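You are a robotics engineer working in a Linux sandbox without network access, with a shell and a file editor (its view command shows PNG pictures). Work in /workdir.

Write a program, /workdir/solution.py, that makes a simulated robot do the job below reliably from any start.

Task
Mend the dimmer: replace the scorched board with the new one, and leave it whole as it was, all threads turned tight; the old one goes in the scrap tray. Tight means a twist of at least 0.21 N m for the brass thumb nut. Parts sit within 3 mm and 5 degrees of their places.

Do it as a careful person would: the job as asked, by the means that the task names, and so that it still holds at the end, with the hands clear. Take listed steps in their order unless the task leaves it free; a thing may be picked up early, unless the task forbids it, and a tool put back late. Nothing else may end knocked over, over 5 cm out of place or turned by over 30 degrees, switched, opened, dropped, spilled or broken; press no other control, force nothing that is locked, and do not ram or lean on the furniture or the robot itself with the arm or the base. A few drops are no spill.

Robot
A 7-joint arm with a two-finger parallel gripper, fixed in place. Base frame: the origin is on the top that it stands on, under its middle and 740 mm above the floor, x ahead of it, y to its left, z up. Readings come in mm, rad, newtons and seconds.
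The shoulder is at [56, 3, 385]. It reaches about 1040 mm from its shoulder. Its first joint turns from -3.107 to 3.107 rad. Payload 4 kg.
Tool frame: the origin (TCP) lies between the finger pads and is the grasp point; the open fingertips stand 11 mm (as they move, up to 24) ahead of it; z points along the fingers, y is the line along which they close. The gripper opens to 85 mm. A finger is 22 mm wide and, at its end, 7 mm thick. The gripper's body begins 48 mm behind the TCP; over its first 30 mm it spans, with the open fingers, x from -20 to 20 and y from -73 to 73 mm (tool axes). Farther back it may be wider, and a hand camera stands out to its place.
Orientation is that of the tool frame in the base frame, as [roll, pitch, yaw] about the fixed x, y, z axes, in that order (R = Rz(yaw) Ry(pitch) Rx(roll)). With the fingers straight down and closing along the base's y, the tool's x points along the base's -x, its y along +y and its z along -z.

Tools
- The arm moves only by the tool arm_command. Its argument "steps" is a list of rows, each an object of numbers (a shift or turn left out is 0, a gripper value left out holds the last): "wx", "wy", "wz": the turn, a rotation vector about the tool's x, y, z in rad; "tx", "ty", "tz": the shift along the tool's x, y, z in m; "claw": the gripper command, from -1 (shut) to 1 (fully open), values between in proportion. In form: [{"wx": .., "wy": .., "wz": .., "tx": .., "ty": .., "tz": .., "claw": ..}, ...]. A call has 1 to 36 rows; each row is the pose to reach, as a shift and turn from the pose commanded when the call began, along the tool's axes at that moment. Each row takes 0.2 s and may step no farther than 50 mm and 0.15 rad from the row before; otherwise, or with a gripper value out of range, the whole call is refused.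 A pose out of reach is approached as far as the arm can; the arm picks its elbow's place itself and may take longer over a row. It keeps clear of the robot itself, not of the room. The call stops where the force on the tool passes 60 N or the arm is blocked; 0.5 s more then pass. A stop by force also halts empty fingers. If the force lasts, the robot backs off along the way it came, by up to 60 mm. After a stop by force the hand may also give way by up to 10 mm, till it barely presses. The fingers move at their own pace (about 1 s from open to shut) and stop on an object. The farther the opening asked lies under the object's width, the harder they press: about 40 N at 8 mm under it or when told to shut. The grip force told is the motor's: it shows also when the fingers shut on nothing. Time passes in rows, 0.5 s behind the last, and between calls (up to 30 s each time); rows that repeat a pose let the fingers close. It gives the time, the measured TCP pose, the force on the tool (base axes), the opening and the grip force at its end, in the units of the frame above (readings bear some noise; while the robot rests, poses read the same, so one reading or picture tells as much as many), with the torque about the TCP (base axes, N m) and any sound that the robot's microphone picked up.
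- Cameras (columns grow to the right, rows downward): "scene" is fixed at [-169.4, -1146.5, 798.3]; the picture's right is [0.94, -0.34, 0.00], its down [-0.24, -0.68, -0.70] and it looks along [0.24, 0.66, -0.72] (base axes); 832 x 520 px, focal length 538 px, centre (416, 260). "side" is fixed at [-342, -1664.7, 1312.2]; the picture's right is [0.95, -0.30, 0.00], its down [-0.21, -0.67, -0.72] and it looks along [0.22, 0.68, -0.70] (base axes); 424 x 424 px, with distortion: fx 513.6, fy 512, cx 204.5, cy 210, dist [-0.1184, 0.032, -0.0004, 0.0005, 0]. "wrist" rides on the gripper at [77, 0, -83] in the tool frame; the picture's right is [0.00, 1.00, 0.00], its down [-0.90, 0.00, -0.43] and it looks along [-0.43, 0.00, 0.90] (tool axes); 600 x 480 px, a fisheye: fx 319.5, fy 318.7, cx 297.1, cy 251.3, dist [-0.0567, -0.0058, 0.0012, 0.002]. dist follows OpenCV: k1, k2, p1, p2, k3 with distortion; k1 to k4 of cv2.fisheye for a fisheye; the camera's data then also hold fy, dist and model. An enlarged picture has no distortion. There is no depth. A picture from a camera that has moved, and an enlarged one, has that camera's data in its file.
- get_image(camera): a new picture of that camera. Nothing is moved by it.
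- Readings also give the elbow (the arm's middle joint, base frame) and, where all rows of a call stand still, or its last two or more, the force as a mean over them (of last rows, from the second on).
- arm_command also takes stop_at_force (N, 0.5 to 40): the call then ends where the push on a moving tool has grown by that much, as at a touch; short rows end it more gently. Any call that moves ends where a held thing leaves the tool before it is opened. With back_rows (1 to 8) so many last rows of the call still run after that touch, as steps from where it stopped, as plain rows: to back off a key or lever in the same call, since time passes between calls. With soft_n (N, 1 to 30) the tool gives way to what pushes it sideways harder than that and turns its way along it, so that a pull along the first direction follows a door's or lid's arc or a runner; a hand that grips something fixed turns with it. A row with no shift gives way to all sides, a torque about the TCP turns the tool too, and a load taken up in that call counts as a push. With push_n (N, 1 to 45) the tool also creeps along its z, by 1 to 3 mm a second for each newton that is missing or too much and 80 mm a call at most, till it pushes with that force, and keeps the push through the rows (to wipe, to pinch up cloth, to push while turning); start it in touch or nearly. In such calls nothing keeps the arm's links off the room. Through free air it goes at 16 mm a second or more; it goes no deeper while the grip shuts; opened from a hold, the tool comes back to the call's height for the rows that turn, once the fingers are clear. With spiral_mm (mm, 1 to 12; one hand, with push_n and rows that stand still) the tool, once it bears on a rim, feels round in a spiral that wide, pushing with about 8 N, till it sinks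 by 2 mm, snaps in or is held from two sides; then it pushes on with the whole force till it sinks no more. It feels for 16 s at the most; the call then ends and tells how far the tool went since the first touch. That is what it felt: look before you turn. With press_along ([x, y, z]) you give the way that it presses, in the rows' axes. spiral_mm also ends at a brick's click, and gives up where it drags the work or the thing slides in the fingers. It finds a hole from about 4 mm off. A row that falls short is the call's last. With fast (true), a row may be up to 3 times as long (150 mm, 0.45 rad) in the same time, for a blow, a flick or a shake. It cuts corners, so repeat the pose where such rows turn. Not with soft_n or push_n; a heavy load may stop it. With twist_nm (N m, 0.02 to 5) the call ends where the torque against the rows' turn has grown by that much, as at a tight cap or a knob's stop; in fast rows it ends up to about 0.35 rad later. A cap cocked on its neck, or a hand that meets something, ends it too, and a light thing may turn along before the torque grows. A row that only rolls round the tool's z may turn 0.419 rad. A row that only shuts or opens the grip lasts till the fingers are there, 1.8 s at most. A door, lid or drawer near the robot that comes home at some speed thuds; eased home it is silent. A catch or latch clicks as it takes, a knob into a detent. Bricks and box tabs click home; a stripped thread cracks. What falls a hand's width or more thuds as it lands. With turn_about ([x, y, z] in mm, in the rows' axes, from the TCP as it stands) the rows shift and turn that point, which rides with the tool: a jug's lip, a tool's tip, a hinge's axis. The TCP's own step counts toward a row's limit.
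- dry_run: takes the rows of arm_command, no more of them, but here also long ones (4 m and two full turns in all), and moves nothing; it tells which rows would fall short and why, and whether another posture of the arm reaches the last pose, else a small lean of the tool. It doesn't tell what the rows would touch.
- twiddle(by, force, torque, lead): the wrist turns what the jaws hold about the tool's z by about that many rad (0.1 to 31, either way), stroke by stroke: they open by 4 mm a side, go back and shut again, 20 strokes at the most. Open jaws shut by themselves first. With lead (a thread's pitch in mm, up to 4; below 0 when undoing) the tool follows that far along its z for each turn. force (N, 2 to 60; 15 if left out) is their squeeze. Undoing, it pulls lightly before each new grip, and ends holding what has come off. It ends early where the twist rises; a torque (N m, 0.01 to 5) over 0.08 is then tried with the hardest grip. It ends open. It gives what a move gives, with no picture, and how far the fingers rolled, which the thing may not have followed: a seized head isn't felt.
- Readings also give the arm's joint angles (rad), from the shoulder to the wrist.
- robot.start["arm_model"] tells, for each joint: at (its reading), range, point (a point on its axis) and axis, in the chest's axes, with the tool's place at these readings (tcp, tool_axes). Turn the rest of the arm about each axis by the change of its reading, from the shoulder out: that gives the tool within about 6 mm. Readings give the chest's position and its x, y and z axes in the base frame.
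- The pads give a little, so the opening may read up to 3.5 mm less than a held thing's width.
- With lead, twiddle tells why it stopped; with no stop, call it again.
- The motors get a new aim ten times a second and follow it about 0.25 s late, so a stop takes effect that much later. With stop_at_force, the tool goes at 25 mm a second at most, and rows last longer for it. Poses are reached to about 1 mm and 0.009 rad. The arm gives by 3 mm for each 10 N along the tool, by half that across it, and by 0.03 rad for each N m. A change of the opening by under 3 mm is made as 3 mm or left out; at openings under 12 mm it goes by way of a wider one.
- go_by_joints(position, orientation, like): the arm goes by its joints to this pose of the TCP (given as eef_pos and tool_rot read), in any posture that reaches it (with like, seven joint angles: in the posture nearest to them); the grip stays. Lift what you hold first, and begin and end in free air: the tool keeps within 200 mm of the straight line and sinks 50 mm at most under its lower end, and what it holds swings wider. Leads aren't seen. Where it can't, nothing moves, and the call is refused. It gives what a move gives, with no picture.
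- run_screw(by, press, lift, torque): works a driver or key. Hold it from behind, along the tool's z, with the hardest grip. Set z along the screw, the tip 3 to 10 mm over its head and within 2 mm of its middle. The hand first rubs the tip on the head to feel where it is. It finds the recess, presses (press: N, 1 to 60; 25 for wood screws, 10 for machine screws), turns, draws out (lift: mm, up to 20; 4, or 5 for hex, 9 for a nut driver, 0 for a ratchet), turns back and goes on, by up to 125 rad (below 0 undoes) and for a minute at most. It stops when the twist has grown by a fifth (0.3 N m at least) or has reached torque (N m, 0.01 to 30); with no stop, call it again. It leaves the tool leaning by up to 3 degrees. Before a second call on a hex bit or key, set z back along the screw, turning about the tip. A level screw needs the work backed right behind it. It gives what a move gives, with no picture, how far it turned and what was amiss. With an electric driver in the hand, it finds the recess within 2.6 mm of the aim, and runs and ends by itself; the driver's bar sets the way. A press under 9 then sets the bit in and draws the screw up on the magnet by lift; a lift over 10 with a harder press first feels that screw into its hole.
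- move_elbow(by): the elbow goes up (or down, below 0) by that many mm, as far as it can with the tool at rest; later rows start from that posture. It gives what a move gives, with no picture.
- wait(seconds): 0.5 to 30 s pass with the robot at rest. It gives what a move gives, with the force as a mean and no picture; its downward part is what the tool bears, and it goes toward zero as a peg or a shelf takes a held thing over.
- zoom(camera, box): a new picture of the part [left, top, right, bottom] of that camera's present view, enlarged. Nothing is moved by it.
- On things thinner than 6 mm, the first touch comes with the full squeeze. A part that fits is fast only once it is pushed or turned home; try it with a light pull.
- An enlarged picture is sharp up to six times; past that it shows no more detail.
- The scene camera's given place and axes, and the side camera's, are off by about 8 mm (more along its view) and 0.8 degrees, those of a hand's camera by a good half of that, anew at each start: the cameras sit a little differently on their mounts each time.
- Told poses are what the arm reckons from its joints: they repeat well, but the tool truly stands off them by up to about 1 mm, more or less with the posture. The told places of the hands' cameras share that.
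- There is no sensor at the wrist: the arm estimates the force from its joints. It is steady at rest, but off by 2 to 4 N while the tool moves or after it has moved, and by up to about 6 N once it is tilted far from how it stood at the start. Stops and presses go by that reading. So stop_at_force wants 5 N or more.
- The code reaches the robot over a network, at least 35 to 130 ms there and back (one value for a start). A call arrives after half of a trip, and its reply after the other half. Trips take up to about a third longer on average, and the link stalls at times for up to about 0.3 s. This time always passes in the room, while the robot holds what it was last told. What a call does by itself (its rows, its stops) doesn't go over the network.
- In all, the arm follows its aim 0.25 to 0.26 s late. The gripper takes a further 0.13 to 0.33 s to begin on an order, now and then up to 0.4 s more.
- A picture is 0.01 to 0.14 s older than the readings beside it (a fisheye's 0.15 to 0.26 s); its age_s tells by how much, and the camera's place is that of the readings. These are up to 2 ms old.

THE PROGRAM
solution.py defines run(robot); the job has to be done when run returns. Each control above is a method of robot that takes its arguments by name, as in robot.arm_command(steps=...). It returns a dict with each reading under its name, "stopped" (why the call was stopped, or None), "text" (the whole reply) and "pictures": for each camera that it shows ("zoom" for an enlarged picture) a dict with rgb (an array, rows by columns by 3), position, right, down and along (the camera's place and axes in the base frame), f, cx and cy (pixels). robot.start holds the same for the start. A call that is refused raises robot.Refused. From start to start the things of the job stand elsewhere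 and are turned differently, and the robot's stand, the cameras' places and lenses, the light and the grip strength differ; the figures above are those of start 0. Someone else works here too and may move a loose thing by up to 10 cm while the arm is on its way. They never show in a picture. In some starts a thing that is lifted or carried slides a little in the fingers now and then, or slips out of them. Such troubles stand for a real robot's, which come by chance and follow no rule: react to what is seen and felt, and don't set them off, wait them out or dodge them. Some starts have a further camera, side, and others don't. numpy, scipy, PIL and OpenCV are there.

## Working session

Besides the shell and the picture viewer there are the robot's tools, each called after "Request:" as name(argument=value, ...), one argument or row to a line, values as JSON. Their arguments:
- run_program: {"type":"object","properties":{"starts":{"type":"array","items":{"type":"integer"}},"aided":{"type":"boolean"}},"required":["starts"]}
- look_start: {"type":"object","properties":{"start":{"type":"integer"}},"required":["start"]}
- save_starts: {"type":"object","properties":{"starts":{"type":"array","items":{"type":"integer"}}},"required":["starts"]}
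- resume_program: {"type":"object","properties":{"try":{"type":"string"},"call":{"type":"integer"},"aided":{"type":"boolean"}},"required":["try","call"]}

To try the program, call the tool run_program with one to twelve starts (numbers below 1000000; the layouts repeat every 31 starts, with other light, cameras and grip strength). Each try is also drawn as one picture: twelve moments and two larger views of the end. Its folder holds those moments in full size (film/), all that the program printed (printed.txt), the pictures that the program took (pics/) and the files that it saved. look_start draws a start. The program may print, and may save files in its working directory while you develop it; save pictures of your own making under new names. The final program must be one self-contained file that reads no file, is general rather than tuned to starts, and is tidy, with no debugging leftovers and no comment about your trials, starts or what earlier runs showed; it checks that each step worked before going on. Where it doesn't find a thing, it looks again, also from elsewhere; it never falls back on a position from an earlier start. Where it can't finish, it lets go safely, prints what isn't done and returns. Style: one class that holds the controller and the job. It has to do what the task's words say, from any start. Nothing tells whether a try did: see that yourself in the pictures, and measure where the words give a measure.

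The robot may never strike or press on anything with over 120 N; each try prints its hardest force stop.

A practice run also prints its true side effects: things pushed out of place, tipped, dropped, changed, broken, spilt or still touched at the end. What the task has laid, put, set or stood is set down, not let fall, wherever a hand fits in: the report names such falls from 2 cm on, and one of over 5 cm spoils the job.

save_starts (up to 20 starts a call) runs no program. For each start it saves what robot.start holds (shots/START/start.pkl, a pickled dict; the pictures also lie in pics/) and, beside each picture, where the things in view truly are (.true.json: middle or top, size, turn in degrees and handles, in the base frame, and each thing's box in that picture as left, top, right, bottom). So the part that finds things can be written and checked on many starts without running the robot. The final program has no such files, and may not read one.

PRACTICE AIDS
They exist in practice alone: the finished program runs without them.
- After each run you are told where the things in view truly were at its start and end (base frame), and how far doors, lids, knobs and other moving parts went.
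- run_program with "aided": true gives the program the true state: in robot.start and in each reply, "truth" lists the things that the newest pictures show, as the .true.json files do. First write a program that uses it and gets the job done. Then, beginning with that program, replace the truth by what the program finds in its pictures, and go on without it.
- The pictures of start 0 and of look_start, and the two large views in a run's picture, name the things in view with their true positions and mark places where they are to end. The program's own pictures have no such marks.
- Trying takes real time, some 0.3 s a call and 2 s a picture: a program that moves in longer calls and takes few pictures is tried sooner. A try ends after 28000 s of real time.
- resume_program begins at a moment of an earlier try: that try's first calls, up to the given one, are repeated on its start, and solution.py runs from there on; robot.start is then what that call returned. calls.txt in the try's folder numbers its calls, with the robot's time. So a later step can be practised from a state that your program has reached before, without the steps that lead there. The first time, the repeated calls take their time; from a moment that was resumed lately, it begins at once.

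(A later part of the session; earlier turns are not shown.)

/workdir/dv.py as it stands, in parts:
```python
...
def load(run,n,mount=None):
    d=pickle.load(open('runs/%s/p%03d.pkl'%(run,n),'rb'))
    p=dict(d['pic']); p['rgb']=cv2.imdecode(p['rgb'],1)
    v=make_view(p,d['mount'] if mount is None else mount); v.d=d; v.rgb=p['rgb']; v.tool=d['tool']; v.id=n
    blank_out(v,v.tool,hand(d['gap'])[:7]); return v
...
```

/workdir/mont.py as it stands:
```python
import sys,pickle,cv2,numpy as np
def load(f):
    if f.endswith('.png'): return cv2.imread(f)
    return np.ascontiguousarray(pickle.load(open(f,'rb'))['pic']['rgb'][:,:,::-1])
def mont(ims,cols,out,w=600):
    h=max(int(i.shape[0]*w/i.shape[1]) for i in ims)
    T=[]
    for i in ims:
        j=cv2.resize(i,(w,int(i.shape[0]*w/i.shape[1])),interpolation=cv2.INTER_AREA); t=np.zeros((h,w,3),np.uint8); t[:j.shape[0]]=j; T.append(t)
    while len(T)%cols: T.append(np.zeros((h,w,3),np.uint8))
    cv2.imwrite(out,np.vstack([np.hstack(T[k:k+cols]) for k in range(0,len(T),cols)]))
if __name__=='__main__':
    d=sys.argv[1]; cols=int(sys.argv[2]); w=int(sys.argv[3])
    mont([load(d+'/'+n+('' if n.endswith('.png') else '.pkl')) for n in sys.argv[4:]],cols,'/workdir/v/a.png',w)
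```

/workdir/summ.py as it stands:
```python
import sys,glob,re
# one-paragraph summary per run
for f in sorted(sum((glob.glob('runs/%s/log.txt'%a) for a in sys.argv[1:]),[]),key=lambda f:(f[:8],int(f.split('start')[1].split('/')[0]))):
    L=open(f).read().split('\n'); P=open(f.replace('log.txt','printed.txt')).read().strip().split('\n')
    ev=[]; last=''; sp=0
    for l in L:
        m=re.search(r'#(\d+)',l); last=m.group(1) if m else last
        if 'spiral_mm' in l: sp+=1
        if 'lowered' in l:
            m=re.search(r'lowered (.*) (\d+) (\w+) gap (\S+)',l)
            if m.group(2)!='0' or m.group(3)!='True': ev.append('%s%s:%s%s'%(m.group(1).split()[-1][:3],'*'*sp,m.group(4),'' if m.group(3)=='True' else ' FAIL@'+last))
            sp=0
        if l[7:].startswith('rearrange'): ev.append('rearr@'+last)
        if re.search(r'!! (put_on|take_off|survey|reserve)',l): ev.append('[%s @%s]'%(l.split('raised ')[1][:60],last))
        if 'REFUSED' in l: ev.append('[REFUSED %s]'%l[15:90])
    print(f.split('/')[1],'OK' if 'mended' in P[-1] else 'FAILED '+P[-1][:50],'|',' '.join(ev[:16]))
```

Request:
run_program(
  starts=[158,159,160,161,162,163,164,165,166,167,168,169],
  aided=true,
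)

```text
start 158: the program ran to its end; ended at 1145 s after 613 calls; force stops 0; side effects: none; picture: runs/056_start158/film.png
truly, at the start (base frame, mm): dimmer chassis middle [383.0, -17.0, 57.0], turned -9.0 degrees; new board middle [204.0, 160.0, 24.0], turned 14.0 degrees; vented cover middle [383.0, -17.0, 72.0], turned -9.0 degrees; brass thumb nut middle [290.0, -3.0, 103.0], turned -9.0 degrees; brass thumb nut middle [476.0, -31.0, 103.0], turned -9.0 degrees; scrap top [666.0, -35.0, 4.0], turned 4.0 degrees; scrap tray middle [666.0, -35.0, 13.0], turned 4.0 degrees
truly, at the end (base frame, mm): dimmer chassis middle [383.0, -17.0, 57.0], turned -9.0 degrees; new board middle [383.0, -17.0, 54.0], turned -9.0 degrees; vented cover middle [383.0, -16.0, 72.0], turned -9.0 degrees; brass thumb nut middle [290.0, -2.0, 103.0], turned 103.0 degrees; brass thumb nut middle [476.0, -31.0, 103.0], turned -50.0 degrees; scorched board middle [667.0, -34.0, 28.0], turned 4.0 degrees; scrap top [666.0, -35.0, 4.0], turned 4.0 degrees; scrap tray middle [666.0, -35.0, 13.0], turned 4.0 degrees; leaflet middle [437.0, 352.0, 133.0], turned 8.0 degrees
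The dimmer is mended.

start 159: the program ran to its end; ended at 1007 s after 554 calls; force stops 0; side effects: none; picture: runs/056_start159/film.png
truly, at the start (base frame, mm): dimmer chassis middle [398.0, 60.0, 57.0], turned -29.0 degrees; new board middle [182.0, 117.0, 24.0], turned -93.0 degrees; vented cover middle [398.0, 60.0, 72.0], turned -29.0 degrees; brass thumb nut middle [316.0, 106.0, 103.0], turned -29.0 degrees; brass thumb nut middle [480.0, 14.0, 103.0], turned -29.0 degrees; scrap top [735.0, 123.0, 4.0], turned -6.0 degrees; leaflet middle [371.0, 397.0, 133.0], turned -9.0 degrees
truly, at the end (base frame, mm): dimmer chassis middle [397.0, 59.0, 57.0], turned -29.0 degrees; new board middle [397.0, 59.0, 54.0], turned -29.0 degrees; vented cover middle [397.0, 59.0, 72.0], turned -30.0 degrees; brass thumb nut middle [315.0, 106.0, 103.0], turned -88.0 degrees; brass thumb nut middle [479.0, 13.0, 103.0], turned 25.0 degrees; scorched board middle [736.0, 122.0, 28.0], turned -6.0 degrees; scrap top [735.0, 123.0, 4.0], turned -6.0 degrees; scrap tray middle [735.0, 123.0, 13.0], turned -6.0 degrees; leaflet middle [371.0, 397.0, 133.0], turned -9.0 degrees
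The dimmer is mended.

start 160: the program ran to its end; ended at 1030 s after 548 calls; force stops 0; side effects: none; picture: runs/056_start160/film.png
truly, at the start (base frame, mm): dimmer chassis middle [449.0, 78.0, 57.0], turned -54.0 degrees; new board middle [264.0, 70.0, 24.0], turned -79.0 degrees; vented cover middle [449.0, 78.0, 72.0], turned -54.0 degrees; brass thumb nut middle [394.0, 154.0, 103.0], turned -54.0 degrees; brass thumb nut middle [504.0, 2.0, 103.0], turned -54.0 degrees; scrap top [706.0, 120.0, 4.0], turned 8.0 degrees; leaflet middle [466.0, 442.0, 133.0], turned -3.0 degrees; parts bin middle [-15.0, 456.0, 63.0], turned 3.0 degrees
truly, at the end (base frame, mm): dimmer chassis middle [448.0, 77.0, 57.0], turned -55.0 degrees; new board middle [449.0, 77.0, 54.0], turned -54.0 degrees; vented cover middle [450.0, 77.0, 72.0], turned -55.0 degrees; brass thumb nut middle [394.0, 154.0, 103.0], turned -109.0 degrees; brass thumb nut middle [503.0, 1.0, 103.0], turned -112.0 degrees; scorched board middle [707.0, 120.0, 28.0], turned 9.0 degrees; scrap top [706.0, 120.0, 4.0], turned 8.0 degrees; scrap tray middle [706.0, 120.0, 13.0], turned 8.0 degrees
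The dimmer is mended.

start 161: the program ran to its end; ended at 966 s after 526 calls; force stops 0; side effects: none; picture: runs/056_start161/film.png
truly, at the start (base frame, mm): dimmer chassis middle [464.0, 76.0, 57.0], turned -45.0 degrees; new board middle [211.0, 64.0, 24.0], turned 86.0 degrees; vented cover middle [464.0, 76.0, 72.0], turned -45.0 degrees; brass thumb nut middle [396.0, 141.0, 103.0], turned -45.0 degrees; brass thumb nut middle [531.0, 10.0, 103.0], turned -45.0 degrees; scrap top [767.0, 110.0, 4.0], turned -25.0 degrees; leaflet middle [541.0, 445.0, 133.0], turned 7.0 degrees
truly, at the end (base frame, mm): dimmer chassis middle [463.0, 75.0, 57.0], turned -45.0 degrees; new board middle [463.0, 74.0, 54.0], turned -45.0 degrees; vented cover middle [464.0, 75.0, 72.0], turned -44.0 degrees; brass thumb nut middle [396.0, 141.0, 103.0], turned 1.0 degrees; brass thumb nut middle [530.0, 9.0, 103.0], turned 92.0 degrees; scorched board middle [768.0, 109.0, 28.0], turned -25.0 degrees; scrap top [767.0, 110.0, 4.0], turned -25.0 degrees; scrap tray middle [767.0, 110.0, 13.0], turned -25.0 degrees; leaflet middle [541.0, 445.0, 133.0], turned 7.0 degrees
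The dimmer is mended.

start 162: the program ran to its end; ended at 1222 s after 595 calls; force stops 0; side effects: none; picture: runs/056_start162/film.png
truly, at the start (base frame, mm): dimmer chassis middle [133.0, -655.0, 57.0], turned 75.0 degrees; new board middle [-41.0, -676.0, 24.0], turned 125.0 degrees; vented cover middle [133.0, -655.0, 72.0], turned 75.0 degrees; brass thumb nut middle [108.0, -746.0, 103.0], turned 75.0 degrees; brass thumb nut middle [157.0, -564.0, 103.0], turned 75.0 degrees; scrap top [92.0, -249.0, 4.0], turned -85.0 degrees; leaflet middle [-244.0, -450.0, 133.0], turned 96.0 degrees; scrap tray middle [92.0, -249.0, 13.0], turned -85.0 degrees
truly, at the end (base frame, mm): dimmer chassis middle [132.0, -655.0, 57.0], turned 75.0 degrees; new board middle [132.0, -655.0, 54.0], turned 75.0 degrees; vented cover middle [132.0, -654.0, 72.0], turned 75.0 degrees; brass thumb nut middle [108.0, -746.0, 103.0], turned 155.0 degrees; brass thumb nut middle [157.0, -565.0, 103.0], turned 165.0 degrees; scorched board middle [92.0, -249.0, 28.0], turned 95.0 degrees; scrap top [92.0, -249.0, 4.0], turned -85.0 degrees; scrap tray middle [92.0, -249.0, 13.0], turned -85.0 degrees; leaflet middle [-244.0, -450.0, 133.0], turned 96.0 degrees
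The dimmer is mended.

start 163: the program ran to its end; ended at 993 s after 536 calls; force stops 0; side effects: none; picture: runs/056_start163/film.png
truly, at the start (base frame, mm): dimmer chassis middle [324.0, 517.0, 57.0], turned -153.0 degrees; new board middle [405.0, 361.0, 24.0], turned -162.0 degrees; vented cover middle [324.0, 517.0, 72.0], turned -153.0 degrees; brass thumb nut middle [408.0, 559.0, 103.0], turned -153.0 degrees; brass thumb nut middle [240.0, 474.0, 103.0], turned -153.0 degrees; scrap top [142.0, 296.0, 4.0], turned 120.0 degrees; scrap tray middle [142.0, 296.0, 13.0], turned 120.0 degrees
truly, at the end (base frame, mm): dimmer chassis middle [324.0, 517.0, 57.0], turned -153.0 degrees; new board middle [325.0, 517.0, 54.0], turned -153.0 degrees; vented cover middle [325.0, 517.0, 72.0], turned -153.0 degrees; brass thumb nut middle [408.0, 559.0, 103.0], turned 81.0 degrees; brass thumb nut middle [240.0, 474.0, 103.0], turned 105.0 degrees; scorched board middle [142.0, 297.0, 28.0], turned -60.0 degrees; scrap top [142.0, 296.0, 4.0], turned 120.0 degrees; scrap tray middle [142.0, 296.0, 13.0], turned 120.0 degrees; leaflet middle [409.0, 92.0, 133.0], turned -134.0 degrees
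The dimmer is mended.

start 164: the program ran to its end; ended at 1077 s after 599 calls; force stops 0; side effects: none; picture: runs/056_start164/film.png
truly, at the start (base frame, mm): dimmer chassis middle [495.0, 111.0, 57.0], turned -30.0 degrees; new board middle [261.0, 239.0, 24.0], turned 22.0 degrees; vented cover middle [495.0, 111.0, 72.0], turned -30.0 degrees; brass thumb nut middle [413.0, 158.0, 103.0], turned -30.0 degrees; brass thumb nut middle [576.0, 64.0, 103.0], turned -30.0 degrees; scrap top [807.0, 135.0, 4.0], turned -27.0 degrees; leaflet middle [592.0, 379.0, 133.0], turned -4.0 degrees; scrap tray middle [807.0, 135.0, 13.0], turned -27.0 degrees
truly, at the end (base frame, mm): dimmer chassis middle [494.0, 111.0, 57.0], turned -30.0 degrees; new board middle [495.0, 111.0, 54.0], turned -30.0 degrees; vented cover middle [495.0, 111.0, 72.0], turned -30.0 degrees; brass thumb nut middle [413.0, 158.0, 103.0], turned 31.0 degrees; brass thumb nut middle [576.0, 64.0, 103.0], turned 17.0 degrees; scorched board middle [795.0, 141.0, 28.0], turned -27.0 degrees; scrap top [807.0, 135.0, 4.0], turned -27.0 degrees; scrap tray middle [807.0, 135.0, 13.0], turned -27.0 degrees; leaflet middle [592.0, 379.0, 133.0], turned -4.0 degrees
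Trouble: the old board is not between the fingers.
The dimmer is mended.

start 165: the program ran to its end; ended at 1058 s after 573 calls; force stops 0; side effects: none; picture: runs/056_start165/film.png
truly, at the start (base frame, mm): dimmer chassis middle [363.0, 360.0, 57.0], turned 55.0 degrees; new board middle [122.0, 266.0, 24.0], turned 88.0 degrees; vented cover middle [363.0, 360.0, 72.0], turned 55.0 degrees; brass thumb nut middle [309.0, 283.0, 103.0], turned 55.0 degrees; brass thumb nut middle [417.0, 436.0, 103.0], turned 55.0 degrees; scrap top [534.0, 608.0, 4.0], turned 41.0 degrees
truly, at the end (base frame, mm): dimmer chassis middle [363.0, 359.0, 57.0], turned 55.0 degrees; new board middle [363.0, 360.0, 54.0], turned 54.0 degrees; vented cover middle [363.0, 360.0, 72.0], turned 54.0 degrees; brass thumb nut middle [308.0, 283.0, 103.0], turned 148.0 degrees; brass thumb nut middle [417.0, 436.0, 103.0], turned 101.0 degrees; scorched board middle [523.0, 599.0, 28.0], turned 41.0 degrees; scrap top [534.0, 608.0, 4.0], turned 41.0 degrees; scrap tray middle [534.0, 608.0, 13.0], turned 41.0 degrees; leaflet middle [45.0, 571.0, 133.0], turned 59.0 degrees
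Trouble: the second nut is not between the fingers.
The dimmer is mended.

start 166: the program ran to its end; ended at 994 s after 546 calls; force stops 0; side effects: none; picture: runs/056_start166/film.png
truly, at the start (base frame, mm): dimmer chassis middle [339.0, 529.0, 57.0], turned -120.0 degrees; new board middle [545.0, 527.0, 24.0], turned -146.0 degrees; vented cover middle [339.0, 529.0, 72.0], turned -120.0 degrees; brass thumb nut middle [386.0, 610.0, 103.0], turned -120.0 degrees; brass thumb nut middle [292.0, 447.0, 103.0], turned -120.0 degrees; scrap top [175.0, 306.0, 4.0], turned 158.0 degrees; scrap tray middle [175.0, 306.0, 13.0], turned 158.0 degrees
truly, at the end (base frame, mm): dimmer chassis middle [339.0, 528.0, 57.0], turned -120.0 degrees; new board middle [339.0, 529.0, 54.0], turned -120.0 degrees; vented cover middle [340.0, 528.0, 72.0], turned -120.0 degrees; brass thumb nut middle [386.0, 610.0, 103.0], turned -68.0 degrees; brass thumb nut middle [292.0, 447.0, 103.0], turned 141.0 degrees; scorched board middle [174.0, 307.0, 28.0], turned -22.0 degrees; scrap top [175.0, 306.0, 4.0], turned 158.0 degrees; scrap tray middle [175.0, 306.0, 13.0], turned 158.0 degrees; leaflet middle [505.0, 203.0, 133.0], turned -124.0 degrees
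The dimmer is mended.

start 167: the program ran to its end; ended at 983 s after 570 calls; force stops 0; side effects: none; picture: runs/056_start167/film.png
truly, at the start (base frame, mm): dimmer chassis middle [396.0, 178.0, 57.0], turned -24.0 degrees; new board middle [181.0, 122.0, 24.0], turned 107.0 degrees; vented cover middle [396.0, 178.0, 72.0], turned -24.0 degrees; brass thumb nut middle [311.0, 217.0, 103.0], turned -24.0 degrees; brass thumb nut middle [482.0, 139.0, 103.0], turned -24.0 degrees; scrap top [722.0, 122.0, 4.0], turned 10.0 degrees; leaflet middle [374.0, 412.0, 133.0], turned -1.0 degrees
truly, at the end (base frame, mm): dimmer chassis middle [396.0, 178.0, 57.0], turned -25.0 degrees; new board middle [396.0, 178.0, 54.0], turned -25.0 degrees; vented cover middle [397.0, 178.0, 72.0], turned -25.0 degrees; brass thumb nut middle [311.0, 217.0, 103.0], turned 25.0 degrees; brass thumb nut middle [482.0, 138.0, 103.0], turned -10.0 degrees; scorched board middle [721.0, 122.0, 28.0], turned 10.0 degrees; scrap top [722.0, 122.0, 4.0], turned 10.0 degrees; leaflet middle [374.0, 412.0, 133.0], turned -1.0 degrees; scrap tray middle [722.0, 122.0, 13.0], turned 10.0 degrees
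The dimmer is mended.

start 168: the program ran to its end; ended at 1122 s after 595 calls; force stops 0; side effects: none; picture: runs/056_start168/film.png
truly, at the start (base frame, mm): dimmer chassis middle [482.0, 189.0, 57.0], turned -4.0 degrees; new board middle [188.0, 246.0, 24.0], turned -9.0 degrees; vented cover middle [482.0, 189.0, 72.0], turned -4.0 degrees; brass thumb nut middle [388.0, 195.0, 103.0], turned -4.0 degrees; brass thumb nut middle [576.0, 183.0, 103.0], turned -4.0 degrees; scrap top [779.0, 129.0, 4.0], turned -30.0 degrees; scrap tray middle [779.0, 129.0, 13.0], turned -30.0 degrees; leaflet middle [535.0, 432.0, 133.0], turned -14.0 degrees
truly, at the end (base frame, mm): dimmer chassis middle [482.0, 190.0, 57.0], turned -4.0 degrees; new board middle [482.0, 190.0, 54.0], turned -4.0 degrees; vented cover middle [482.0, 190.0, 72.0], turned -5.0 degrees; brass thumb nut middle [388.0, 197.0, 103.0], turned 45.0 degrees; brass thumb nut middle [576.0, 183.0, 103.0], turned 4.0 degrees; scorched board middle [768.0, 136.0, 28.0], turned -29.0 degrees; scrap top [779.0, 129.0, 4.0], turned -30.0 degrees; leaflet middle [535.0, 432.0, 133.0], turned -14.0 degrees; scrap tray middle [779.0, 129.0, 13.0], turned -30.0 degrees
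Trouble: the second nut is not between the fingers.
The dimmer is mended.

start 169: the program ran to its end; ended at 1193 s after 611 calls; force stops 0; side effects: none; picture: runs/056_start169/film.png
truly, at the start (base frame, mm): dimmer chassis middle [519.0, 9.0, 57.0], turned 69.0 degrees; new board middle [192.0, 133.0, 24.0], turned 24.0 degrees; vented cover middle [519.0, 9.0, 72.0], turned 69.0 degrees; brass thumb nut middle [485.0, -78.0, 103.0], turned 69.0 degrees; brass thumb nut middle [552.0, 97.0, 103.0], turned 69.0 degrees; scrap top [773.0, 60.0, 4.0], turned -37.0 degrees; scrap tray middle [773.0, 60.0, 13.0], turned -37.0 degrees; leaflet middle [478.0, 346.0, 133.0], turned 7.0 degrees
truly, at the end (base frame, mm): dimmer chassis middle [518.0, 10.0, 57.0], turned 69.0 degrees; new board middle [519.0, 9.0, 54.0], turned 69.0 degrees; vented cover middle [519.0, 9.0, 72.0], turned 69.0 degrees; brass thumb nut middle [485.0, -78.0, 103.0], turned 175.0 degrees; brass thumb nut middle [552.0, 97.0, 103.0], turned -176.0 degrees; scorched board middle [773.0, 60.0, 28.0], turned -37.0 degrees; scrap top [773.0, 60.0, 4.0], turned -37.0 degrees; leaflet middle [478.0, 346.0, 133.0], turned 7.0 degrees; scrap tray middle [773.0, 60.0, 13.0], turned -37.0 degrees
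Trouble: the new board is not between the fingers.
The dimmer is mended.
```

```bash
cd /workdir; python summ.py '056_*' | cut -c1-150; python - <<'E'
import json,glob,numpy as np
for s in (150,153):
    print(s,end=': ')
    for f in sorted(glob.glob('runs/053_start%d/pics/*_[wz]*.json'%s))[18:]:
        d=json.load(open(f)); print(f.split('/')[-1][:5],*np.round(d['position']).astype(int),end='; ')
    print()
E
```

```text
056_start158 OK | boa:0.3 bar:0.3 cov:0.1 nut:-0.3 nut:-0.2
056_start159 OK | boa:0.1 bar:0.3 cov:0.1 nut:-0.4 nut:-0.7
056_start160 OK | boa:0.1 bar*:0.0 cov*:-0.5 nut:-0.5 nut:-0.4
056_start161 OK | boa:0.1 rearr@288 bar:0.5 cov:0.3 nut:-0.4 nut:-0.8
056_start162 OK | boa:-0.2 bar*:0.0 cov*:0.2 nut:-0.0 nut:-0.7
056_start163 OK | boa:-0.0 bar:0.2 cov:0.1 nut:-0.7 nut:-0.6
056_start164 OK | [the old board is not between the fingers @236] boa:0.0 bar:0.3 cov:-0.2 nut:-0.4 nut:-0.7
056_start165 OK | [the second nut is not between the fingers @145] boa:0.0 bar*:-0.2 cov:-0.0 nut:0.0 nut:-0.4
056_start166 OK | rearr@2 boa:-0.3 bar:-0.0 cov:0.2 nut:-0.9 nut:-0.7
056_start167 OK | boa:0.5 bar:0.1 cov:0.2 nut:-0.2 nut:-0.5
056_start168 OK | [the second nut is not between the fingers @149] boa:0.5 bar:-0.1 cov*:-0.4 nut:-0.3 rearr@524 nut:-0.3
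056_start169 OK | [the new board is not between the fingers @279] boa:-0.5 bar:-0.3 cov:0.4 nut:-0.2 nut:-0.9
150: 065_w 522 134 281; 068_z 408 196 351; 072_z 417 149 314; 077_z 761 14 275; 078_w 761 14 275; 079_z 761 14 275; 084_z 188 252 298; 089_z 469 19 287; 094_z 347 -44 260; 125_z 342 70 227; 131_z 681 225 165; 142_z 680 225 164; 145_z 594 177 286; 148_z 494 83 260; 179_z 457 191 226; 183_z 333 212 165; 194_z 334 211 164; 197_z 531 160 369; 201_w 513 140 262; 210_w 513 140 207; 213_w 512 140 230; 217_w 734 -45 239; 225_w 735 -45 238; 228_z 530 159 342; 232_w 512 139 244; 240_w 513 141 188; 244_w 513 140 225; 248_w 472 264 164; 258_w 472 263 164; 262_z 531 161 327; 266_z 513 140 200; 278_w 513 140 145; 281_w 513 140 152; 287_z 644 10 274; 291_w 825 120 174; 298_z 825 120 179; 302_w 529 159 282; 305_z 177 242 294; 309_w 309 206 160; 315_w 308 207 105; 318_w 451 235 282; 322_w 525 24 248; 336_w 527 22 195; 339_w 529 160 283; 342_z 491 277 260; 346_w 472 262 165; 354_w 472 264 109; 358_w 451 236 283; 361_w 513 141 252; 369_w 513 141 243; 372_w 531 161 283; 375_z 761 -44 344; 380_w 735 -44 237; 385_w 531 160 283; 388_z 762 -44 345; 389_w 762 -44 344; 392_z 736 18 344; 396_w 814 -89 236; 406_w 814 -90 183; 411_z 406 274 340; 414_w 512 139 326; 425_w 513 140 261; 428_z 670 253 191; 432_z 671 264 163; 444_z 671 264 109; 448_z 430 212 294; 449_w 430 212 294; 452_z 470 38 252; 455_z 470 38 252; 466_z 470 37 266; 469_z 342 70 267; 499_z 342 71 259; 512_z 400 168 192; 515_z 374 201 164; 527_z 373 202 109; 530_z 429 214 294; 531_w 429 214 294; 534_z 598 177 252; 537_z 598 177 252; 549_z 598 176 268; 552_z 457 192 267; 590_z 458 191 260; 
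153: 069_z 33 -369 274; 070_w 33 -369 274; 071_z 33 -369 274; 076_z 392 -645 297; 080_z 491 -608 286; 085_z 372 -539 259; 123_z 466 -472 226; 130_z -122 -261 164; 140_z -121 -261 164; 144_z 355 -478 285; 148_z 240 -402 258; 182_z 336 -342 226; 189_z -194 -225 166; 196_z -194 -225 163; 203_z 455 -555 369; 207_w 436 -536 262; 213_w 436 -536 207; 217_w 436 -536 230; 221_w 159 -446 237; 231_w 160 -447 238; 235_z 456 -555 340; 239_z 437 -536 243; 251_w 436 -536 188; 254_w 436 -535 225; 259_w 318 -563 164; 269_z 318 -563 164; 272_z 456 -556 327; 276_z 437 -537 199; 289_z 437 -537 144; 292_z 437 -536 151; 296_z 131 -430 275; 299_z 52 -349 173; 310_z 52 -348 173; 314_z 458 -555 280; 315_w 458 -555 280; 316_z 458 -555 280; 319_z 397 -644 294; 322_z 368 -638 169; 332_z 367 -638 115; 335_z 380 -633 284; 336_w 380 -633 284; 337_w 380 -633 284; 338_z 380 -633 284; 339_w 380 -633 284; 342_z 437 -536 259; 354_z 437 -535 201; 357_z 456 -555 282; 360_z 346 -568 262; 364_z 319 -563 164; 373_w 319 -563 109; 376_z 380 -633 283; 377_w 380 -633 283; 381_w 437 -536 252; 391_z 438 -537 242; 394_z 456 -555 283; 397_z 141 -466 346; 401_w 159 -446 239; 412_w 159 -446 182; 416_z 337 -676 340; 419_w 437 -535 326; 428_w 437 -535 261; 432_z -73 -329 191; 436_z -84 -327 164; 441_z -72 -328 191; 442_w -72 -328 191; 445_z -156 -314 202; 449_z -212 -282 164; 459_z -211 -282 109; 464_z 356 -613 295; 465_w 356 -613 295; 468_z 502 -602 254; 471_z 502 -602 254; 483_z 504 -602 267; 486_z 466 -474 267; 519_z 467 -473 260; 541_z -163 -282 191; 544_z -156 -292 164; 556_z -155 -293 110; 565_z 357 -611 295; 566_w 357 -611 295; 569_z 369 -469 253; 572_z 369 -469 253; 583_z 369 -470 268; 586_z 336 -343 267; 620_z 337 -343 259; 
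```

Request:
run_program(
  starts=[170,171,172,173,174,175,176,177,178,179,180,181],
  aided=true,
)

```text
start 170: the program ran to its end; ended at 1040 s after 565 calls; force stops 0; side effects: none; picture: runs/057_start170/film.png
truly, at the start (base frame, mm): dimmer chassis middle [528.0, 210.0, 57.0], turned -8.0 degrees; new board middle [516.0, -1.0, 24.0], turned -26.0 degrees; vented cover middle [528.0, 210.0, 72.0], turned -8.0 degrees; brass thumb nut middle [435.0, 222.0, 103.0], turned -8.0 degrees; brass thumb nut middle [621.0, 197.0, 103.0], turned -8.0 degrees; scrap top [825.0, 220.0, 4.0], turned -18.0 degrees; leaflet middle [546.0, 431.0, 133.0], turned 2.0 degrees; parts bin middle [35.0, 456.0, 63.0], turned 3.0 degrees
truly, at the end (base frame, mm): dimmer chassis middle [528.0, 210.0, 57.0], turned -8.0 degrees; new board middle [528.0, 210.0, 54.0], turned -7.0 degrees; vented cover middle [528.0, 209.0, 72.0], turned -7.0 degrees; brass thumb nut middle [435.0, 222.0, 103.0], turned 8.0 degrees; brass thumb nut middle [621.0, 197.0, 103.0], turned -63.0 degrees; scorched board middle [810.0, 224.0, 28.0], turned -17.0 degrees; scrap top [825.0, 220.0, 4.0], turned -18.0 degrees; leaflet middle [546.0, 431.0, 133.0], turned 2.0 degrees; scrap tray middle [825.0, 220.0, 13.0], turned -18.0 degrees; masking tape middle [895.0, 456.0, 13.0], turned 0.0 degrees
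The dimmer is mended.

start 171: the program ran to its end; ended at 960 s after 527 calls; force stops 0; side effects: none; picture: runs/057_start171/film.png
truly, at the start (base frame, mm): dimmer chassis middle [520.0, 89.0, 57.0], turned -23.0 degrees; new board middle [318.0, 55.0, 24.0], turned 75.0 degrees; vented cover middle [520.0, 89.0, 72.0], turned -23.0 degrees; brass thumb nut middle [434.0, 126.0, 103.0], turned -23.0 degrees; brass thumb nut middle [607.0, 52.0, 103.0], turned -23.0 degrees; scrap top [811.0, 88.0, 4.0], turned -24.0 degrees; leaflet middle [555.0, 334.0, 133.0], turned -3.0 degrees; scrap tray middle [811.0, 88.0, 13.0], turned -24.0 degrees
truly, at the end (base frame, mm): dimmer chassis middle [520.0, 88.0, 57.0], turned -23.0 degrees; new board middle [521.0, 88.0, 54.0], turned -23.0 degrees; vented cover middle [519.0, 88.0, 72.0], turned -24.0 degrees; brass thumb nut middle [434.0, 126.0, 103.0], turned -7.0 degrees; brass thumb nut middle [606.0, 51.0, 103.0], turned 123.0 degrees; scorched board middle [800.0, 93.0, 28.0], turned -24.0 degrees; scrap top [811.0, 88.0, 4.0], turned -24.0 degrees; scrap tray middle [811.0, 88.0, 13.0], turned -24.0 degrees; leaflet middle [555.0, 334.0, 133.0], turned -3.0 degrees
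The dimmer is mended.

start 172: the program ran to its end; ended at 965 s after 528 calls; force stops 0; side effects: none; picture: runs/057_start172/film.png
truly, at the start (base frame, mm): dimmer chassis middle [430.0, -3.0, 57.0], turned 0.0 degrees; new board middle [350.0, 125.0, 24.0], turned 161.0 degrees; vented cover middle [430.0, -3.0, 72.0], turned 0.0 degrees; brass thumb nut middle [336.0, -4.0, 103.0], turned 0.0 degrees; brass thumb nut middle [524.0, -2.0, 103.0], turned 0.0 degrees; scrap top [820.0, 86.0, 4.0], turned -35.0 degrees; leaflet middle [452.0, 319.0, 133.0], turned -8.0 degrees
truly, at the end (base frame, mm): dimmer chassis middle [430.0, -3.0, 57.0], turned 0.0 degrees; new board middle [430.0, -2.0, 54.0], turned 0.0 degrees; vented cover middle [430.0, -3.0, 72.0], turned 1.0 degrees; brass thumb nut middle [336.0, -3.0, 103.0], turned 57.0 degrees; brass thumb nut middle [524.0, -2.0, 103.0], turned 58.0 degrees; scorched board middle [819.0, 86.0, 28.0], turned -35.0 degrees; scrap top [820.0, 86.0, 4.0], turned -35.0 degrees; leaflet middle [452.0, 319.0, 133.0], turned -8.0 degrees; scrap tray middle [820.0, 86.0, 13.0], turned -35.0 degrees
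The dimmer is mended.

start 173: the program ran to its end; ended at 1649 s after 747 calls; force stops 0; side effects: none; picture: runs/057_start173/film.png
truly, at the start (base frame, mm): dimmer chassis middle [436.0, 77.0, 57.0], turned -3.0 degrees; new board middle [207.0, 166.0, 24.0], turned 131.0 degrees; vented cover middle [436.0, 77.0, 72.0], turned -3.0 degrees; brass thumb nut middle [342.0, 82.0, 103.0], turned -3.0 degrees; brass thumb nut middle [530.0, 72.0, 103.0], turned -3.0 degrees; scrap top [703.0, 174.0, 4.0], turned -14.0 degrees; leaflet middle [462.0, 406.0, 133.0], turned -11.0 degrees; scrap tray middle [703.0, 174.0, 13.0], turned -14.0 degrees
truly, at the end (base frame, mm): dimmer chassis middle [435.0, 76.0, 57.0], turned -3.0 degrees; new board middle [435.0, 76.0, 54.0], turned -3.0 degrees; vented cover middle [436.0, 76.0, 72.0], turned -3.0 degrees; brass thumb nut middle [342.0, 82.0, 103.0], turned 152.0 degrees; brass thumb nut middle [529.0, 71.0, 103.0], turned 43.0 degrees; scorched board middle [705.0, 173.0, 28.0], turned -14.0 degrees; scrap top [703.0, 174.0, 4.0], turned -14.0 degrees; scrap tray middle [703.0, 174.0, 13.0], turned -14.0 degrees; leaflet middle [462.0, 406.0, 133.0], turned -11.0 degrees
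Trouble: the first nut is not between the fingers.
Trouble: the first nut is not between the fingers.
The dimmer is mended.

start 174: the program ran to its end; ended at 1082 s after 587 calls; force stops 0; side effects: none; picture: runs/057_start174/film.png
truly, at the start (base frame, mm): dimmer chassis middle [511.0, 95.0, 57.0], turned -17.0 degrees; new board middle [252.0, 146.0, 24.0], turned -63.0 degrees; vented cover middle [510.0, 95.0, 72.0], turned -17.0 degrees; brass thumb nut middle [421.0, 123.0, 103.0], turned -17.0 degrees; brass thumb nut middle [600.0, 67.0, 103.0], turned -17.0 degrees; scrap top [817.0, 106.0, 4.0], turned -6.0 degrees; leaflet middle [545.0, 336.0, 133.0], turned 3.0 degrees; parts bin middle [35.0, 406.0, 63.0], turned 3.0 degrees
truly, at the end (base frame, mm): dimmer chassis middle [510.0, 95.0, 57.0], turned -17.0 degrees; new board middle [511.0, 96.0, 54.0], turned -17.0 degrees; vented cover middle [511.0, 95.0, 72.0], turned -17.0 degrees; brass thumb nut middle [421.0, 123.0, 103.0], turned 3.0 degrees; brass thumb nut middle [600.0, 67.0, 103.0], turned 47.0 degrees; scorched board middle [804.0, 108.0, 28.0], turned -6.0 degrees; scrap top [817.0, 106.0, 4.0], turned -6.0 degrees; leaflet middle [545.0, 336.0, 133.0], turned 3.0 degrees; scrap tray middle [817.0, 106.0, 13.0], turned -6.0 degrees
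Trouble: the bar is not between the fingers.
The dimmer is mended.

start 175: the program ran to its end; ended at 968 s after 559 calls; force stops 0; side effects: none; picture: runs/057_start175/film.png
truly, at the start (base frame, mm): dimmer chassis middle [440.0, 44.0, 57.0], turned -34.0 degrees; new board middle [213.0, 80.0, 24.0], turned -68.0 degrees; vented cover middle [440.0, 44.0, 72.0], turned -34.0 degrees; brass thumb nut middle [362.0, 97.0, 103.0], turned -34.0 degrees; brass thumb nut middle [517.0, -9.0, 103.0], turned -34.0 degrees; scrap top [771.0, 134.0, 4.0], turned 17.0 degrees; leaflet middle [454.0, 375.0, 133.0], turned 2.0 degrees; scrap tray middle [771.0, 134.0, 13.0], turned 17.0 degrees
truly, at the end (base frame, mm): dimmer chassis middle [439.0, 44.0, 57.0], turned -34.0 degrees; new board middle [439.0, 44.0, 54.0], turned -34.0 degrees; vented cover middle [438.0, 44.0, 72.0], turned -35.0 degrees; brass thumb nut middle [362.0, 97.0, 103.0], turned -5.0 degrees; brass thumb nut middle [517.0, -9.0, 103.0], turned -76.0 degrees; scorched board middle [772.0, 133.0, 28.0], turned 17.0 degrees; scrap top [771.0, 134.0, 4.0], turned 17.0 degrees; scrap tray middle [771.0, 134.0, 13.0], turned 17.0 degrees; leaflet middle [454.0, 375.0, 133.0], turned 2.0 degrees
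The dimmer is mended.

start 176: the program ran to its end; ended at 1263 s after 619 calls; force stops 0; side effects: none; picture: runs/057_start176/film.png
truly, at the start (base frame, mm): dimmer chassis middle [504.0, 70.0, 57.0], turned -23.0 degrees; new board middle [273.0, 112.0, 24.0], turned 82.0 degrees; vented cover middle [504.0, 70.0, 72.0], turned -23.0 degrees; brass thumb nut middle [418.0, 107.0, 103.0], turned -23.0 degrees; brass thumb nut middle [591.0, 33.0, 103.0], turned -23.0 degrees; scrap top [779.0, 19.0, 4.0], turned 1.0 degrees; scrap tray middle [779.0, 19.0, 13.0], turned 1.0 degrees
truly, at the end (base frame, mm): dimmer chassis middle [504.0, 70.0, 57.0], turned -23.0 degrees; new board middle [504.0, 69.0, 54.0], turned -23.0 degrees; vented cover middle [504.0, 69.0, 72.0], turned -23.0 degrees; brass thumb nut middle [418.0, 107.0, 103.0], turned -9.0 degrees; brass thumb nut middle [591.0, 33.0, 103.0], turned -126.0 degrees; scorched board middle [781.0, 19.0, 28.0], turned 1.0 degrees; scrap top [779.0, 19.0, 4.0], turned 1.0 degrees; scrap tray middle [779.0, 19.0, 13.0], turned 1.0 degrees; leaflet middle [531.0, 394.0, 133.0], turned -8.0 degrees
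Trouble: the second nut is not between the fingers.
Trouble: the new board is not between the fingers.
The dimmer is mended.

start 177: the program ran to its end; ended at 1080 s after 591 calls; force stops 0; side effects: none; picture: runs/057_start177/film.png
truly, at the start (base frame, mm): dimmer chassis middle [407.0, 109.0, 57.0], turned -8.0 degrees; new board middle [139.0, 131.0, 24.0], turned -89.0 degrees; vented cover middle [407.0, 109.0, 72.0], turned -8.0 degrees; brass thumb nut middle [314.0, 122.0, 103.0], turned -8.0 degrees; brass thumb nut middle [501.0, 96.0, 103.0], turned -8.0 degrees; scrap top [707.0, 129.0, 4.0], turned -30.0 degrees; scrap tray middle [707.0, 129.0, 13.0], turned -30.0 degrees; leaflet middle [422.0, 445.0, 133.0], turned 4.0 degrees
truly, at the end (base frame, mm): dimmer chassis middle [407.0, 109.0, 57.0], turned -8.0 degrees; new board middle [407.0, 109.0, 54.0], turned -8.0 degrees; vented cover middle [408.0, 109.0, 72.0], turned -8.0 degrees; brass thumb nut middle [314.0, 122.0, 103.0], turned -48.0 degrees; brass thumb nut middle [500.0, 96.0, 103.0], turned 17.0 degrees; scorched board middle [708.0, 129.0, 28.0], turned -30.0 degrees; scrap top [707.0, 129.0, 4.0], turned -30.0 degrees; scrap tray middle [707.0, 129.0, 13.0], turned -30.0 degrees; leaflet middle [422.0, 445.0, 133.0], turned 4.0 degrees
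Trouble: the bar is not between the fingers.
The dimmer is mended.

start 178: the program ran to its end; ended at 1154 s after 613 calls; force stops 0; side effects: none; picture: runs/057_start178/film.png
truly, at the start (base frame, mm): dimmer chassis middle [411.0, 43.0, 57.0], turned 18.0 degrees; new board middle [171.0, -72.0, 24.0], turned -76.0 degrees; vented cover middle [411.0, 43.0, 72.0], turned 18.0 degrees; brass thumb nut middle [321.0, 14.0, 103.0], turned 18.0 degrees; brass thumb nut middle [500.0, 72.0, 103.0], turned 18.0 degrees; scrap top [754.0, -32.0, 4.0], turned 9.0 degrees
truly, at the end (base frame, mm): dimmer chassis middle [410.0, 42.0, 57.0], turned 18.0 degrees; new board middle [410.0, 43.0, 54.0], turned 18.0 degrees; vented cover middle [410.0, 42.0, 72.0], turned 18.0 degrees; brass thumb nut middle [321.0, 14.0, 103.0], turned 34.0 degrees; brass thumb nut middle [500.0, 71.0, 103.0], turned 176.0 degrees; scorched board middle [755.0, -33.0, 28.0], turned 9.0 degrees; scrap top [754.0, -32.0, 4.0], turned 9.0 degrees; leaflet middle [469.0, 321.0, 133.0], turned 5.0 degrees; scrap tray middle [754.0, -32.0, 13.0], turned 9.0 degrees
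Trouble: the cover is not between the fingers.
Trouble: the second nut is not between the fingers.
The dimmer is mended.

start 179: the program ran to its end; ended at 1043 s after 591 calls; force stops 0; side effects: none; picture: runs/057_start179/film.png
truly, at the start (base frame, mm): dimmer chassis middle [486.0, 172.0, 57.0], turned -15.0 degrees; new board middle [184.0, 152.0, 24.0], turned 20.0 degrees; vented cover middle [486.0, 172.0, 72.0], turned -15.0 degrees; brass thumb nut middle [395.0, 196.0, 103.0], turned -15.0 degrees; brass thumb nut middle [576.0, 147.0, 103.0], turned -15.0 degrees; scrap top [760.0, 221.0, 4.0], turned -18.0 degrees
truly, at the end (base frame, mm): dimmer chassis middle [486.0, 172.0, 57.0], turned -15.0 degrees; new board middle [486.0, 172.0, 54.0], turned -15.0 degrees; vented cover middle [486.0, 171.0, 72.0], turned -15.0 degrees; brass thumb nut middle [395.0, 196.0, 103.0], turned -5.0 degrees; brass thumb nut middle [576.0, 147.0, 103.0], turned 131.0 degrees; scorched board middle [761.0, 219.0, 28.0], turned -18.0 degrees; scrap top [760.0, 221.0, 4.0], turned -18.0 degrees; scrap tray middle [760.0, 221.0, 13.0], turned -18.0 degrees; leaflet middle [579.0, 448.0, 133.0], turned -9.0 degrees
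The dimmer is mended.

start 180: the program ran to its end; ended at 1088 s after 566 calls; force stops 0; side effects: none; picture: runs/057_start180/film.png
truly, at the start (base frame, mm): dimmer chassis middle [32.0, -585.0, 57.0], turned 70.0 degrees; new board middle [-148.0, -637.0, 24.0], turned 91.0 degrees; vented cover middle [32.0, -585.0, 72.0], turned 70.0 degrees; brass thumb nut middle [1.0, -673.0, 103.0], turned 70.0 degrees; brass thumb nut middle [64.0, -496.0, 103.0], turned 70.0 degrees; scrap top [1.0, -295.0, 4.0], turned -109.0 degrees; scrap tray middle [1.0, -295.0, 13.0], turned -109.0 degrees
truly, at the end (base frame, mm): dimmer chassis middle [32.0, -585.0, 57.0], turned 70.0 degrees; new board middle [33.0, -585.0, 54.0], turned 70.0 degrees; vented cover middle [32.0, -585.0, 72.0], turned 70.0 degrees; brass thumb nut middle [1.0, -673.0, 103.0], turned -62.0 degrees; brass thumb nut middle [64.0, -496.0, 103.0], turned 16.0 degrees; scorched board middle [1.0, -296.0, 28.0], turned 71.0 degrees; scrap top [1.0, -295.0, 4.0], turned -109.0 degrees; scrap tray middle [1.0, -295.0, 13.0], turned -109.0 degrees; leaflet middle [-316.0, -395.0, 133.0], turned 83.0 degrees
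The dimmer is mended.

start 181: the program ran to its end; ended at 970 s after 551 calls; force stops 0; side effects: none; picture: runs/057_start181/film.png
truly, at the start (base frame, mm): dimmer chassis middle [459.0, 83.0, 57.0], turned 47.0 degrees; new board middle [234.0, 157.0, 24.0], turned 123.0 degrees; vented cover middle [459.0, 83.0, 72.0], turned 47.0 degrees; brass thumb nut middle [395.0, 15.0, 103.0], turned 47.0 degrees; brass thumb nut middle [523.0, 152.0, 103.0], turned 47.0 degrees; scrap top [747.0, 119.0, 4.0], turned 3.0 degrees
truly, at the end (base frame, mm): dimmer chassis middle [459.0, 84.0, 57.0], turned 46.0 degrees; new board middle [459.0, 84.0, 54.0], turned 46.0 degrees; vented cover middle [459.0, 83.0, 72.0], turned 46.0 degrees; brass thumb nut middle [394.0, 15.0, 103.0], turned -6.0 degrees; brass thumb nut middle [524.0, 152.0, 103.0], turned -110.0 degrees; scorched board middle [748.0, 118.0, 28.0], turned 3.0 degrees; scrap top [747.0, 119.0, 4.0], turned 3.0 degrees; leaflet middle [462.0, 425.0, 133.0], turned 0.0 degrees; scrap tray middle [747.0, 119.0, 13.0], turned 3.0 degrees
The dimmer is mended.
```

```bash
cd /workdir; python summ.py '057_*' | cut -c1-190; grep -E "!!|planned|lowered|take_off|put_on|shove|search" runs/057_start173/log.txt | cut -c1-130 | head -50
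```

```text
057_start170 OK | boa:0.2 bar*:0.8 cov:-0.1 nut:-0.6 nut:-0.3
057_start171 OK | boa:0.4 bar:-0.3 cov:0.3 nut:-0.6 nut:-1.3
057_start172 OK | boa:0.1 bar:0.2 cov:0.1 nut:-0.4 nut:-0.6
057_start173 OK | boa*:-0.6 bar:0.1 cov:-0.2 [the first nut is not between the fingers @385] [the first nut is not between the fingers @459] nut:-0.8 nut:-0.3
057_start174 OK | [the bar is not between the fingers @211] boa:0.1 bar:0.3 cov:0.1 nut:-0.7 nut:-0.6
057_start175 OK | boa:0.1 bar:0.3 cov:0.3 nut:-0.5 nut:-0.6
057_start176 OK | [the second nut is not between the fingers @139] [the new board is not between the fingers @316] boa:0.8 bar:0.2 cov:-0.0 nut:-0.7 nut:-0.5
057_start177 OK | [the bar is not between the fingers @211] boa:-0.2 bar:0.3 cov:-0.1 nut:-0.7 nut:-0.7
057_start178 OK | boa:0.1 bar:-0.4 [the cover is not between the fingers @350] cov:0.2 nut:-0.6 [the second nut is not between the fingers @506] nut:-0.8
057_start179 OK | boa:-0.3 bar:0.6 cov:0.3 nut:-1.0 nut:-0.9
057_start180 OK | boa:0.6 bar:0.8 cov:-0.1 nut:-0.8 nut*:-0.8
057_start181 OK | boa:0.2 bar:-0.1 cov:0.0 nut:-0.7 nut:-1.3
[  61]  search [1, 2, 3, 4, 5, 6, 7, 8] 35 650 score 0.51 [439.48  74.35   0.    -3.  ] was [474.48 239.35   0.     0.  ] 7.0s
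[  63]  search [1, 2, 3, 4, 5, 6, 7, 8] 7 650 score 0.73 [704.48 174.35   0.   -15.  ] was [474.48 239.35   0.     0.  ] 1.8s
[  69]  search [1, 2, 3, 4, 5, 6, 7, 8] 8 650 score 0.56 [209.48 164.35   0.   128.  ] was [474.48 239.35   0.     0.  ] 5.9s
[  88]  search [10] 35 140 score 0.58 [436.48  74.35   0.    -3.  ] was [439.48  74.35   0.    -3.  ] 2.7s
[ 168] take_off first nut
[ 312] lowered first nut 0 True gap 0.3 [279. 225.   0.   0.]
[ 317] take_off second nut
[ 463] lowered second nut 0 True gap -0.2 [189. 297.   0. 180.]
[ 468] take_off cover
[ 514] lowered cover 0 True gap 0.6 [459. 225.   0. -10.]
[ 519] take_off bar
[ 560] lowered bar 0 True gap -1.0 [711.  27.   0. -20.]
[ 565] take_off old board
[ 602]  search [48] 7 140 score 0.78 [704.3  173.02   0.   -14.  ] was [704.3  173.02   0.   -14.  ] 0.1s
[ 615] lowered old board 0 True gap 0.1 [704.3  173.02   4.   -14.  ]
[ 621] put_on new board
[ 669]  search [57] 10 140 score 0.48 [436.06  75.96   0.    -2.89] was [436.06  75.96   0.    -2.89] 0.6s
[ 696] lowered new board 4 True gap -0.6 [436.06  75.96  30.    -2.89]
[ 700] put_on bar
[ 731]  search [66] 18 140 score 0.57 [436.34  76.13   0.    -2.89] was [436.34  76.13   0.    -2.89] 0.5s
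[ 748] lowered bar 34 True gap 0.1 [436.34  76.13  79.    -2.89]
[ 752] put_on cover
[ 799] lowered cover 20 True gap -0.2 [436.38  76.14  24.    -2.91]
[ 803] put_on first nut
[ 826] !! locate raised the first nut is not between the fingers
[ 826] !! set_down raised the first nut is not between the fingers
[ 826] !! put_on raised the first nut is not between the fingers
[ 828] put_on first nut
[1532] planned first nut kind 1 cost 0.0 tilt 90 -> 104
[1554] planned first nut kind 1 cost 0.0 tilt 90 -> 104
[1557] !! set_down raised the first nut is not between the fingers
[1557] !! put_on raised the first nut is not between the fingers
[1559] put_on first nut
[1643] planned first nut kind 1 cost 1.0 tilt 180 -> 104
[1670] planned first nut kind 1 cost 1.0 tilt 180 -> 104
[1690] lowered first nut 0 True gap -0.3 [640.46  54.7   17.75  10.  ]
[1791] planned first nut kind 1 cost 0.5 tilt 90 -> 104
[1814] planned first nut kind 1 cost 0.5 tilt 90 -> 104
[1834] lowered first nut 0 True gap -0.3 [236.54 194.42  17.75  50.  ]
[1963] lowered first nut 10 True gap -0.8 [342.31  81.33 103.    57.1 ]
[2062] put_on second nut
[2109] lowered second nut 10 True gap -0.3 [529.42  71.15 103.    -2.91]
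```

```bash
cd /workdir; awk '/^\[ 826\]/{p=1} /^\[1532\]/{p=0} p' runs/057_start173/log.txt | grep -v "miss \[" | awk '/ fit /{n++; q=$0; sub(/.* q /,"",q); if(q+0>m)m=q+0; next} {if(n){print "   ",n,"fits, best",m; n=0; m=0}; print}' | cut -c1-100 | grep -v "arm_com" | head -40; grep " fit " runs/057_start173/log.txt | awk '/^\[1(4[89]|5[0-3])/' | sed 's/change.*//' | sort -k7 -r | head -3
```

```text
[ 826] !! locate raised the first nut is not between the fingers
[ 826] !! set_down raised the first nut is not between the fingers
[ 826] !! put_on raised the first nut is not between the fingers
[ 826] back_off
[ 828] put_on first nut
[ 828] locate first nut
    448 fits, best 0.84
    448 fits, best 0.64
    112 fits, best 0.71
[1488]   #437 move_el 0 {'by': 120} t 861.0 [283.9, 219.9, 179.5] F [0.4, -1.4, 1.5] gap 50.5 0.0 q 
[1517]  fit p098 nut  q 0.30 n 292 [319.38 187.34  16.    65.46] 
[1517]  fit p098 nut  q 0.31 n 292 [318.37 186.19  16.    65.46] 
[1519]  fit p098 nut  q 0.44 n 291 [321.26 183.07  16.   117.49] 
```

```bash
cd /workdir; awk '/^\[ 826\]/{p=1} /^\[1532\]/{p=0} p' runs/057_start173/log.txt | grep " fit " | sed 's/change.*//; s/^\[ *\([0-9]*\)\]/\1/' | awk '{k=int((NR-1)/112); if($6>b[k]){b[k]=$6; l[k]=$0}} END{for(i=0;i<=k;i++)print i,l[i]}'; python - <<'E'
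import pickle,cv2,numpy as np
from mont import mont
ims=[]
for n in (82,83,84,93,94,95):
    d=pickle.load(open('runs/057_start173/p%03d.pkl'%n,'rb')); ims.append(cv2.imdecode(d['pic']['rgb'],1)[:,:,::-1].copy())
    print(n,[(t['centre'],t['tilt']) for t in d['truth'] if 'nut' in t['name']],d['at']['first nut'][:3,3].round())
mont(ims,3,'v/a.png',480)
E
```

```text
0 852  fit p082 nut  q 0.65 n 269 [323.36 195.11  14.3  -12.06] 
1 889  fit p082 nut  q 0.48 n 154 [317.78 173.61   6.63 -55.3 ] 
2 933  fit p082 nut  q 0.84 n 49 [ 182.52  291.49   -0.69 -176.32] 
3 954  fit p082 nut  q 0.60 n 142 [325.13 193.86  12.14 128.75] 
4 1039  fit p092 nut  q 0.64 n 409 [324.09 195.52  14.3  -17.78] 
5 1141  fit p092 nut  q 0.59 n 304 [645.11 178.21   9.85  62.57] 
6 1248  fit p092 nut  q 0.48 n 630 [ 898.39  438.04   20.99 -157.7 ] 
7 1390  fit p092 nut  q 0.36 n 624 [816.21 506.28  17.78 164.5 ] 
8 1468  fit p095 nut  q 0.71 n 269 [323.61 195.09  14.63 -11.32] 
9 1504  fit p098 nut  q 0.86 n 251 [323.54 195.15  15.24 167.08] 
82 [([321.0, 188.0, 15.0], 90), ([189.0, 298.0, 8.0], 0)] [279. 225.   0.]
83 [([321.0, 188.0, 15.0], 90), ([189.0, 298.0, 8.0], 0)] [279. 225.   0.]
84 [([321.0, 188.0, 15.0], 90), ([189.0, 298.0, 8.0], 0)] [279. 225.   0.]
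93 [([321.0, 188.0, 15.0], 90), ([189.0, 298.0, 8.0], 0)] [279. 225.   0.]
94 [([321.0, 188.0, 15.0], 90), ([189.0, 298.0, 8.0], 0)] [279. 225.   0.]
95 [([321.0, 188.0, 15.0], 90), ([189.0, 298.0, 8.0], 0)] [279. 225.   0.]
```

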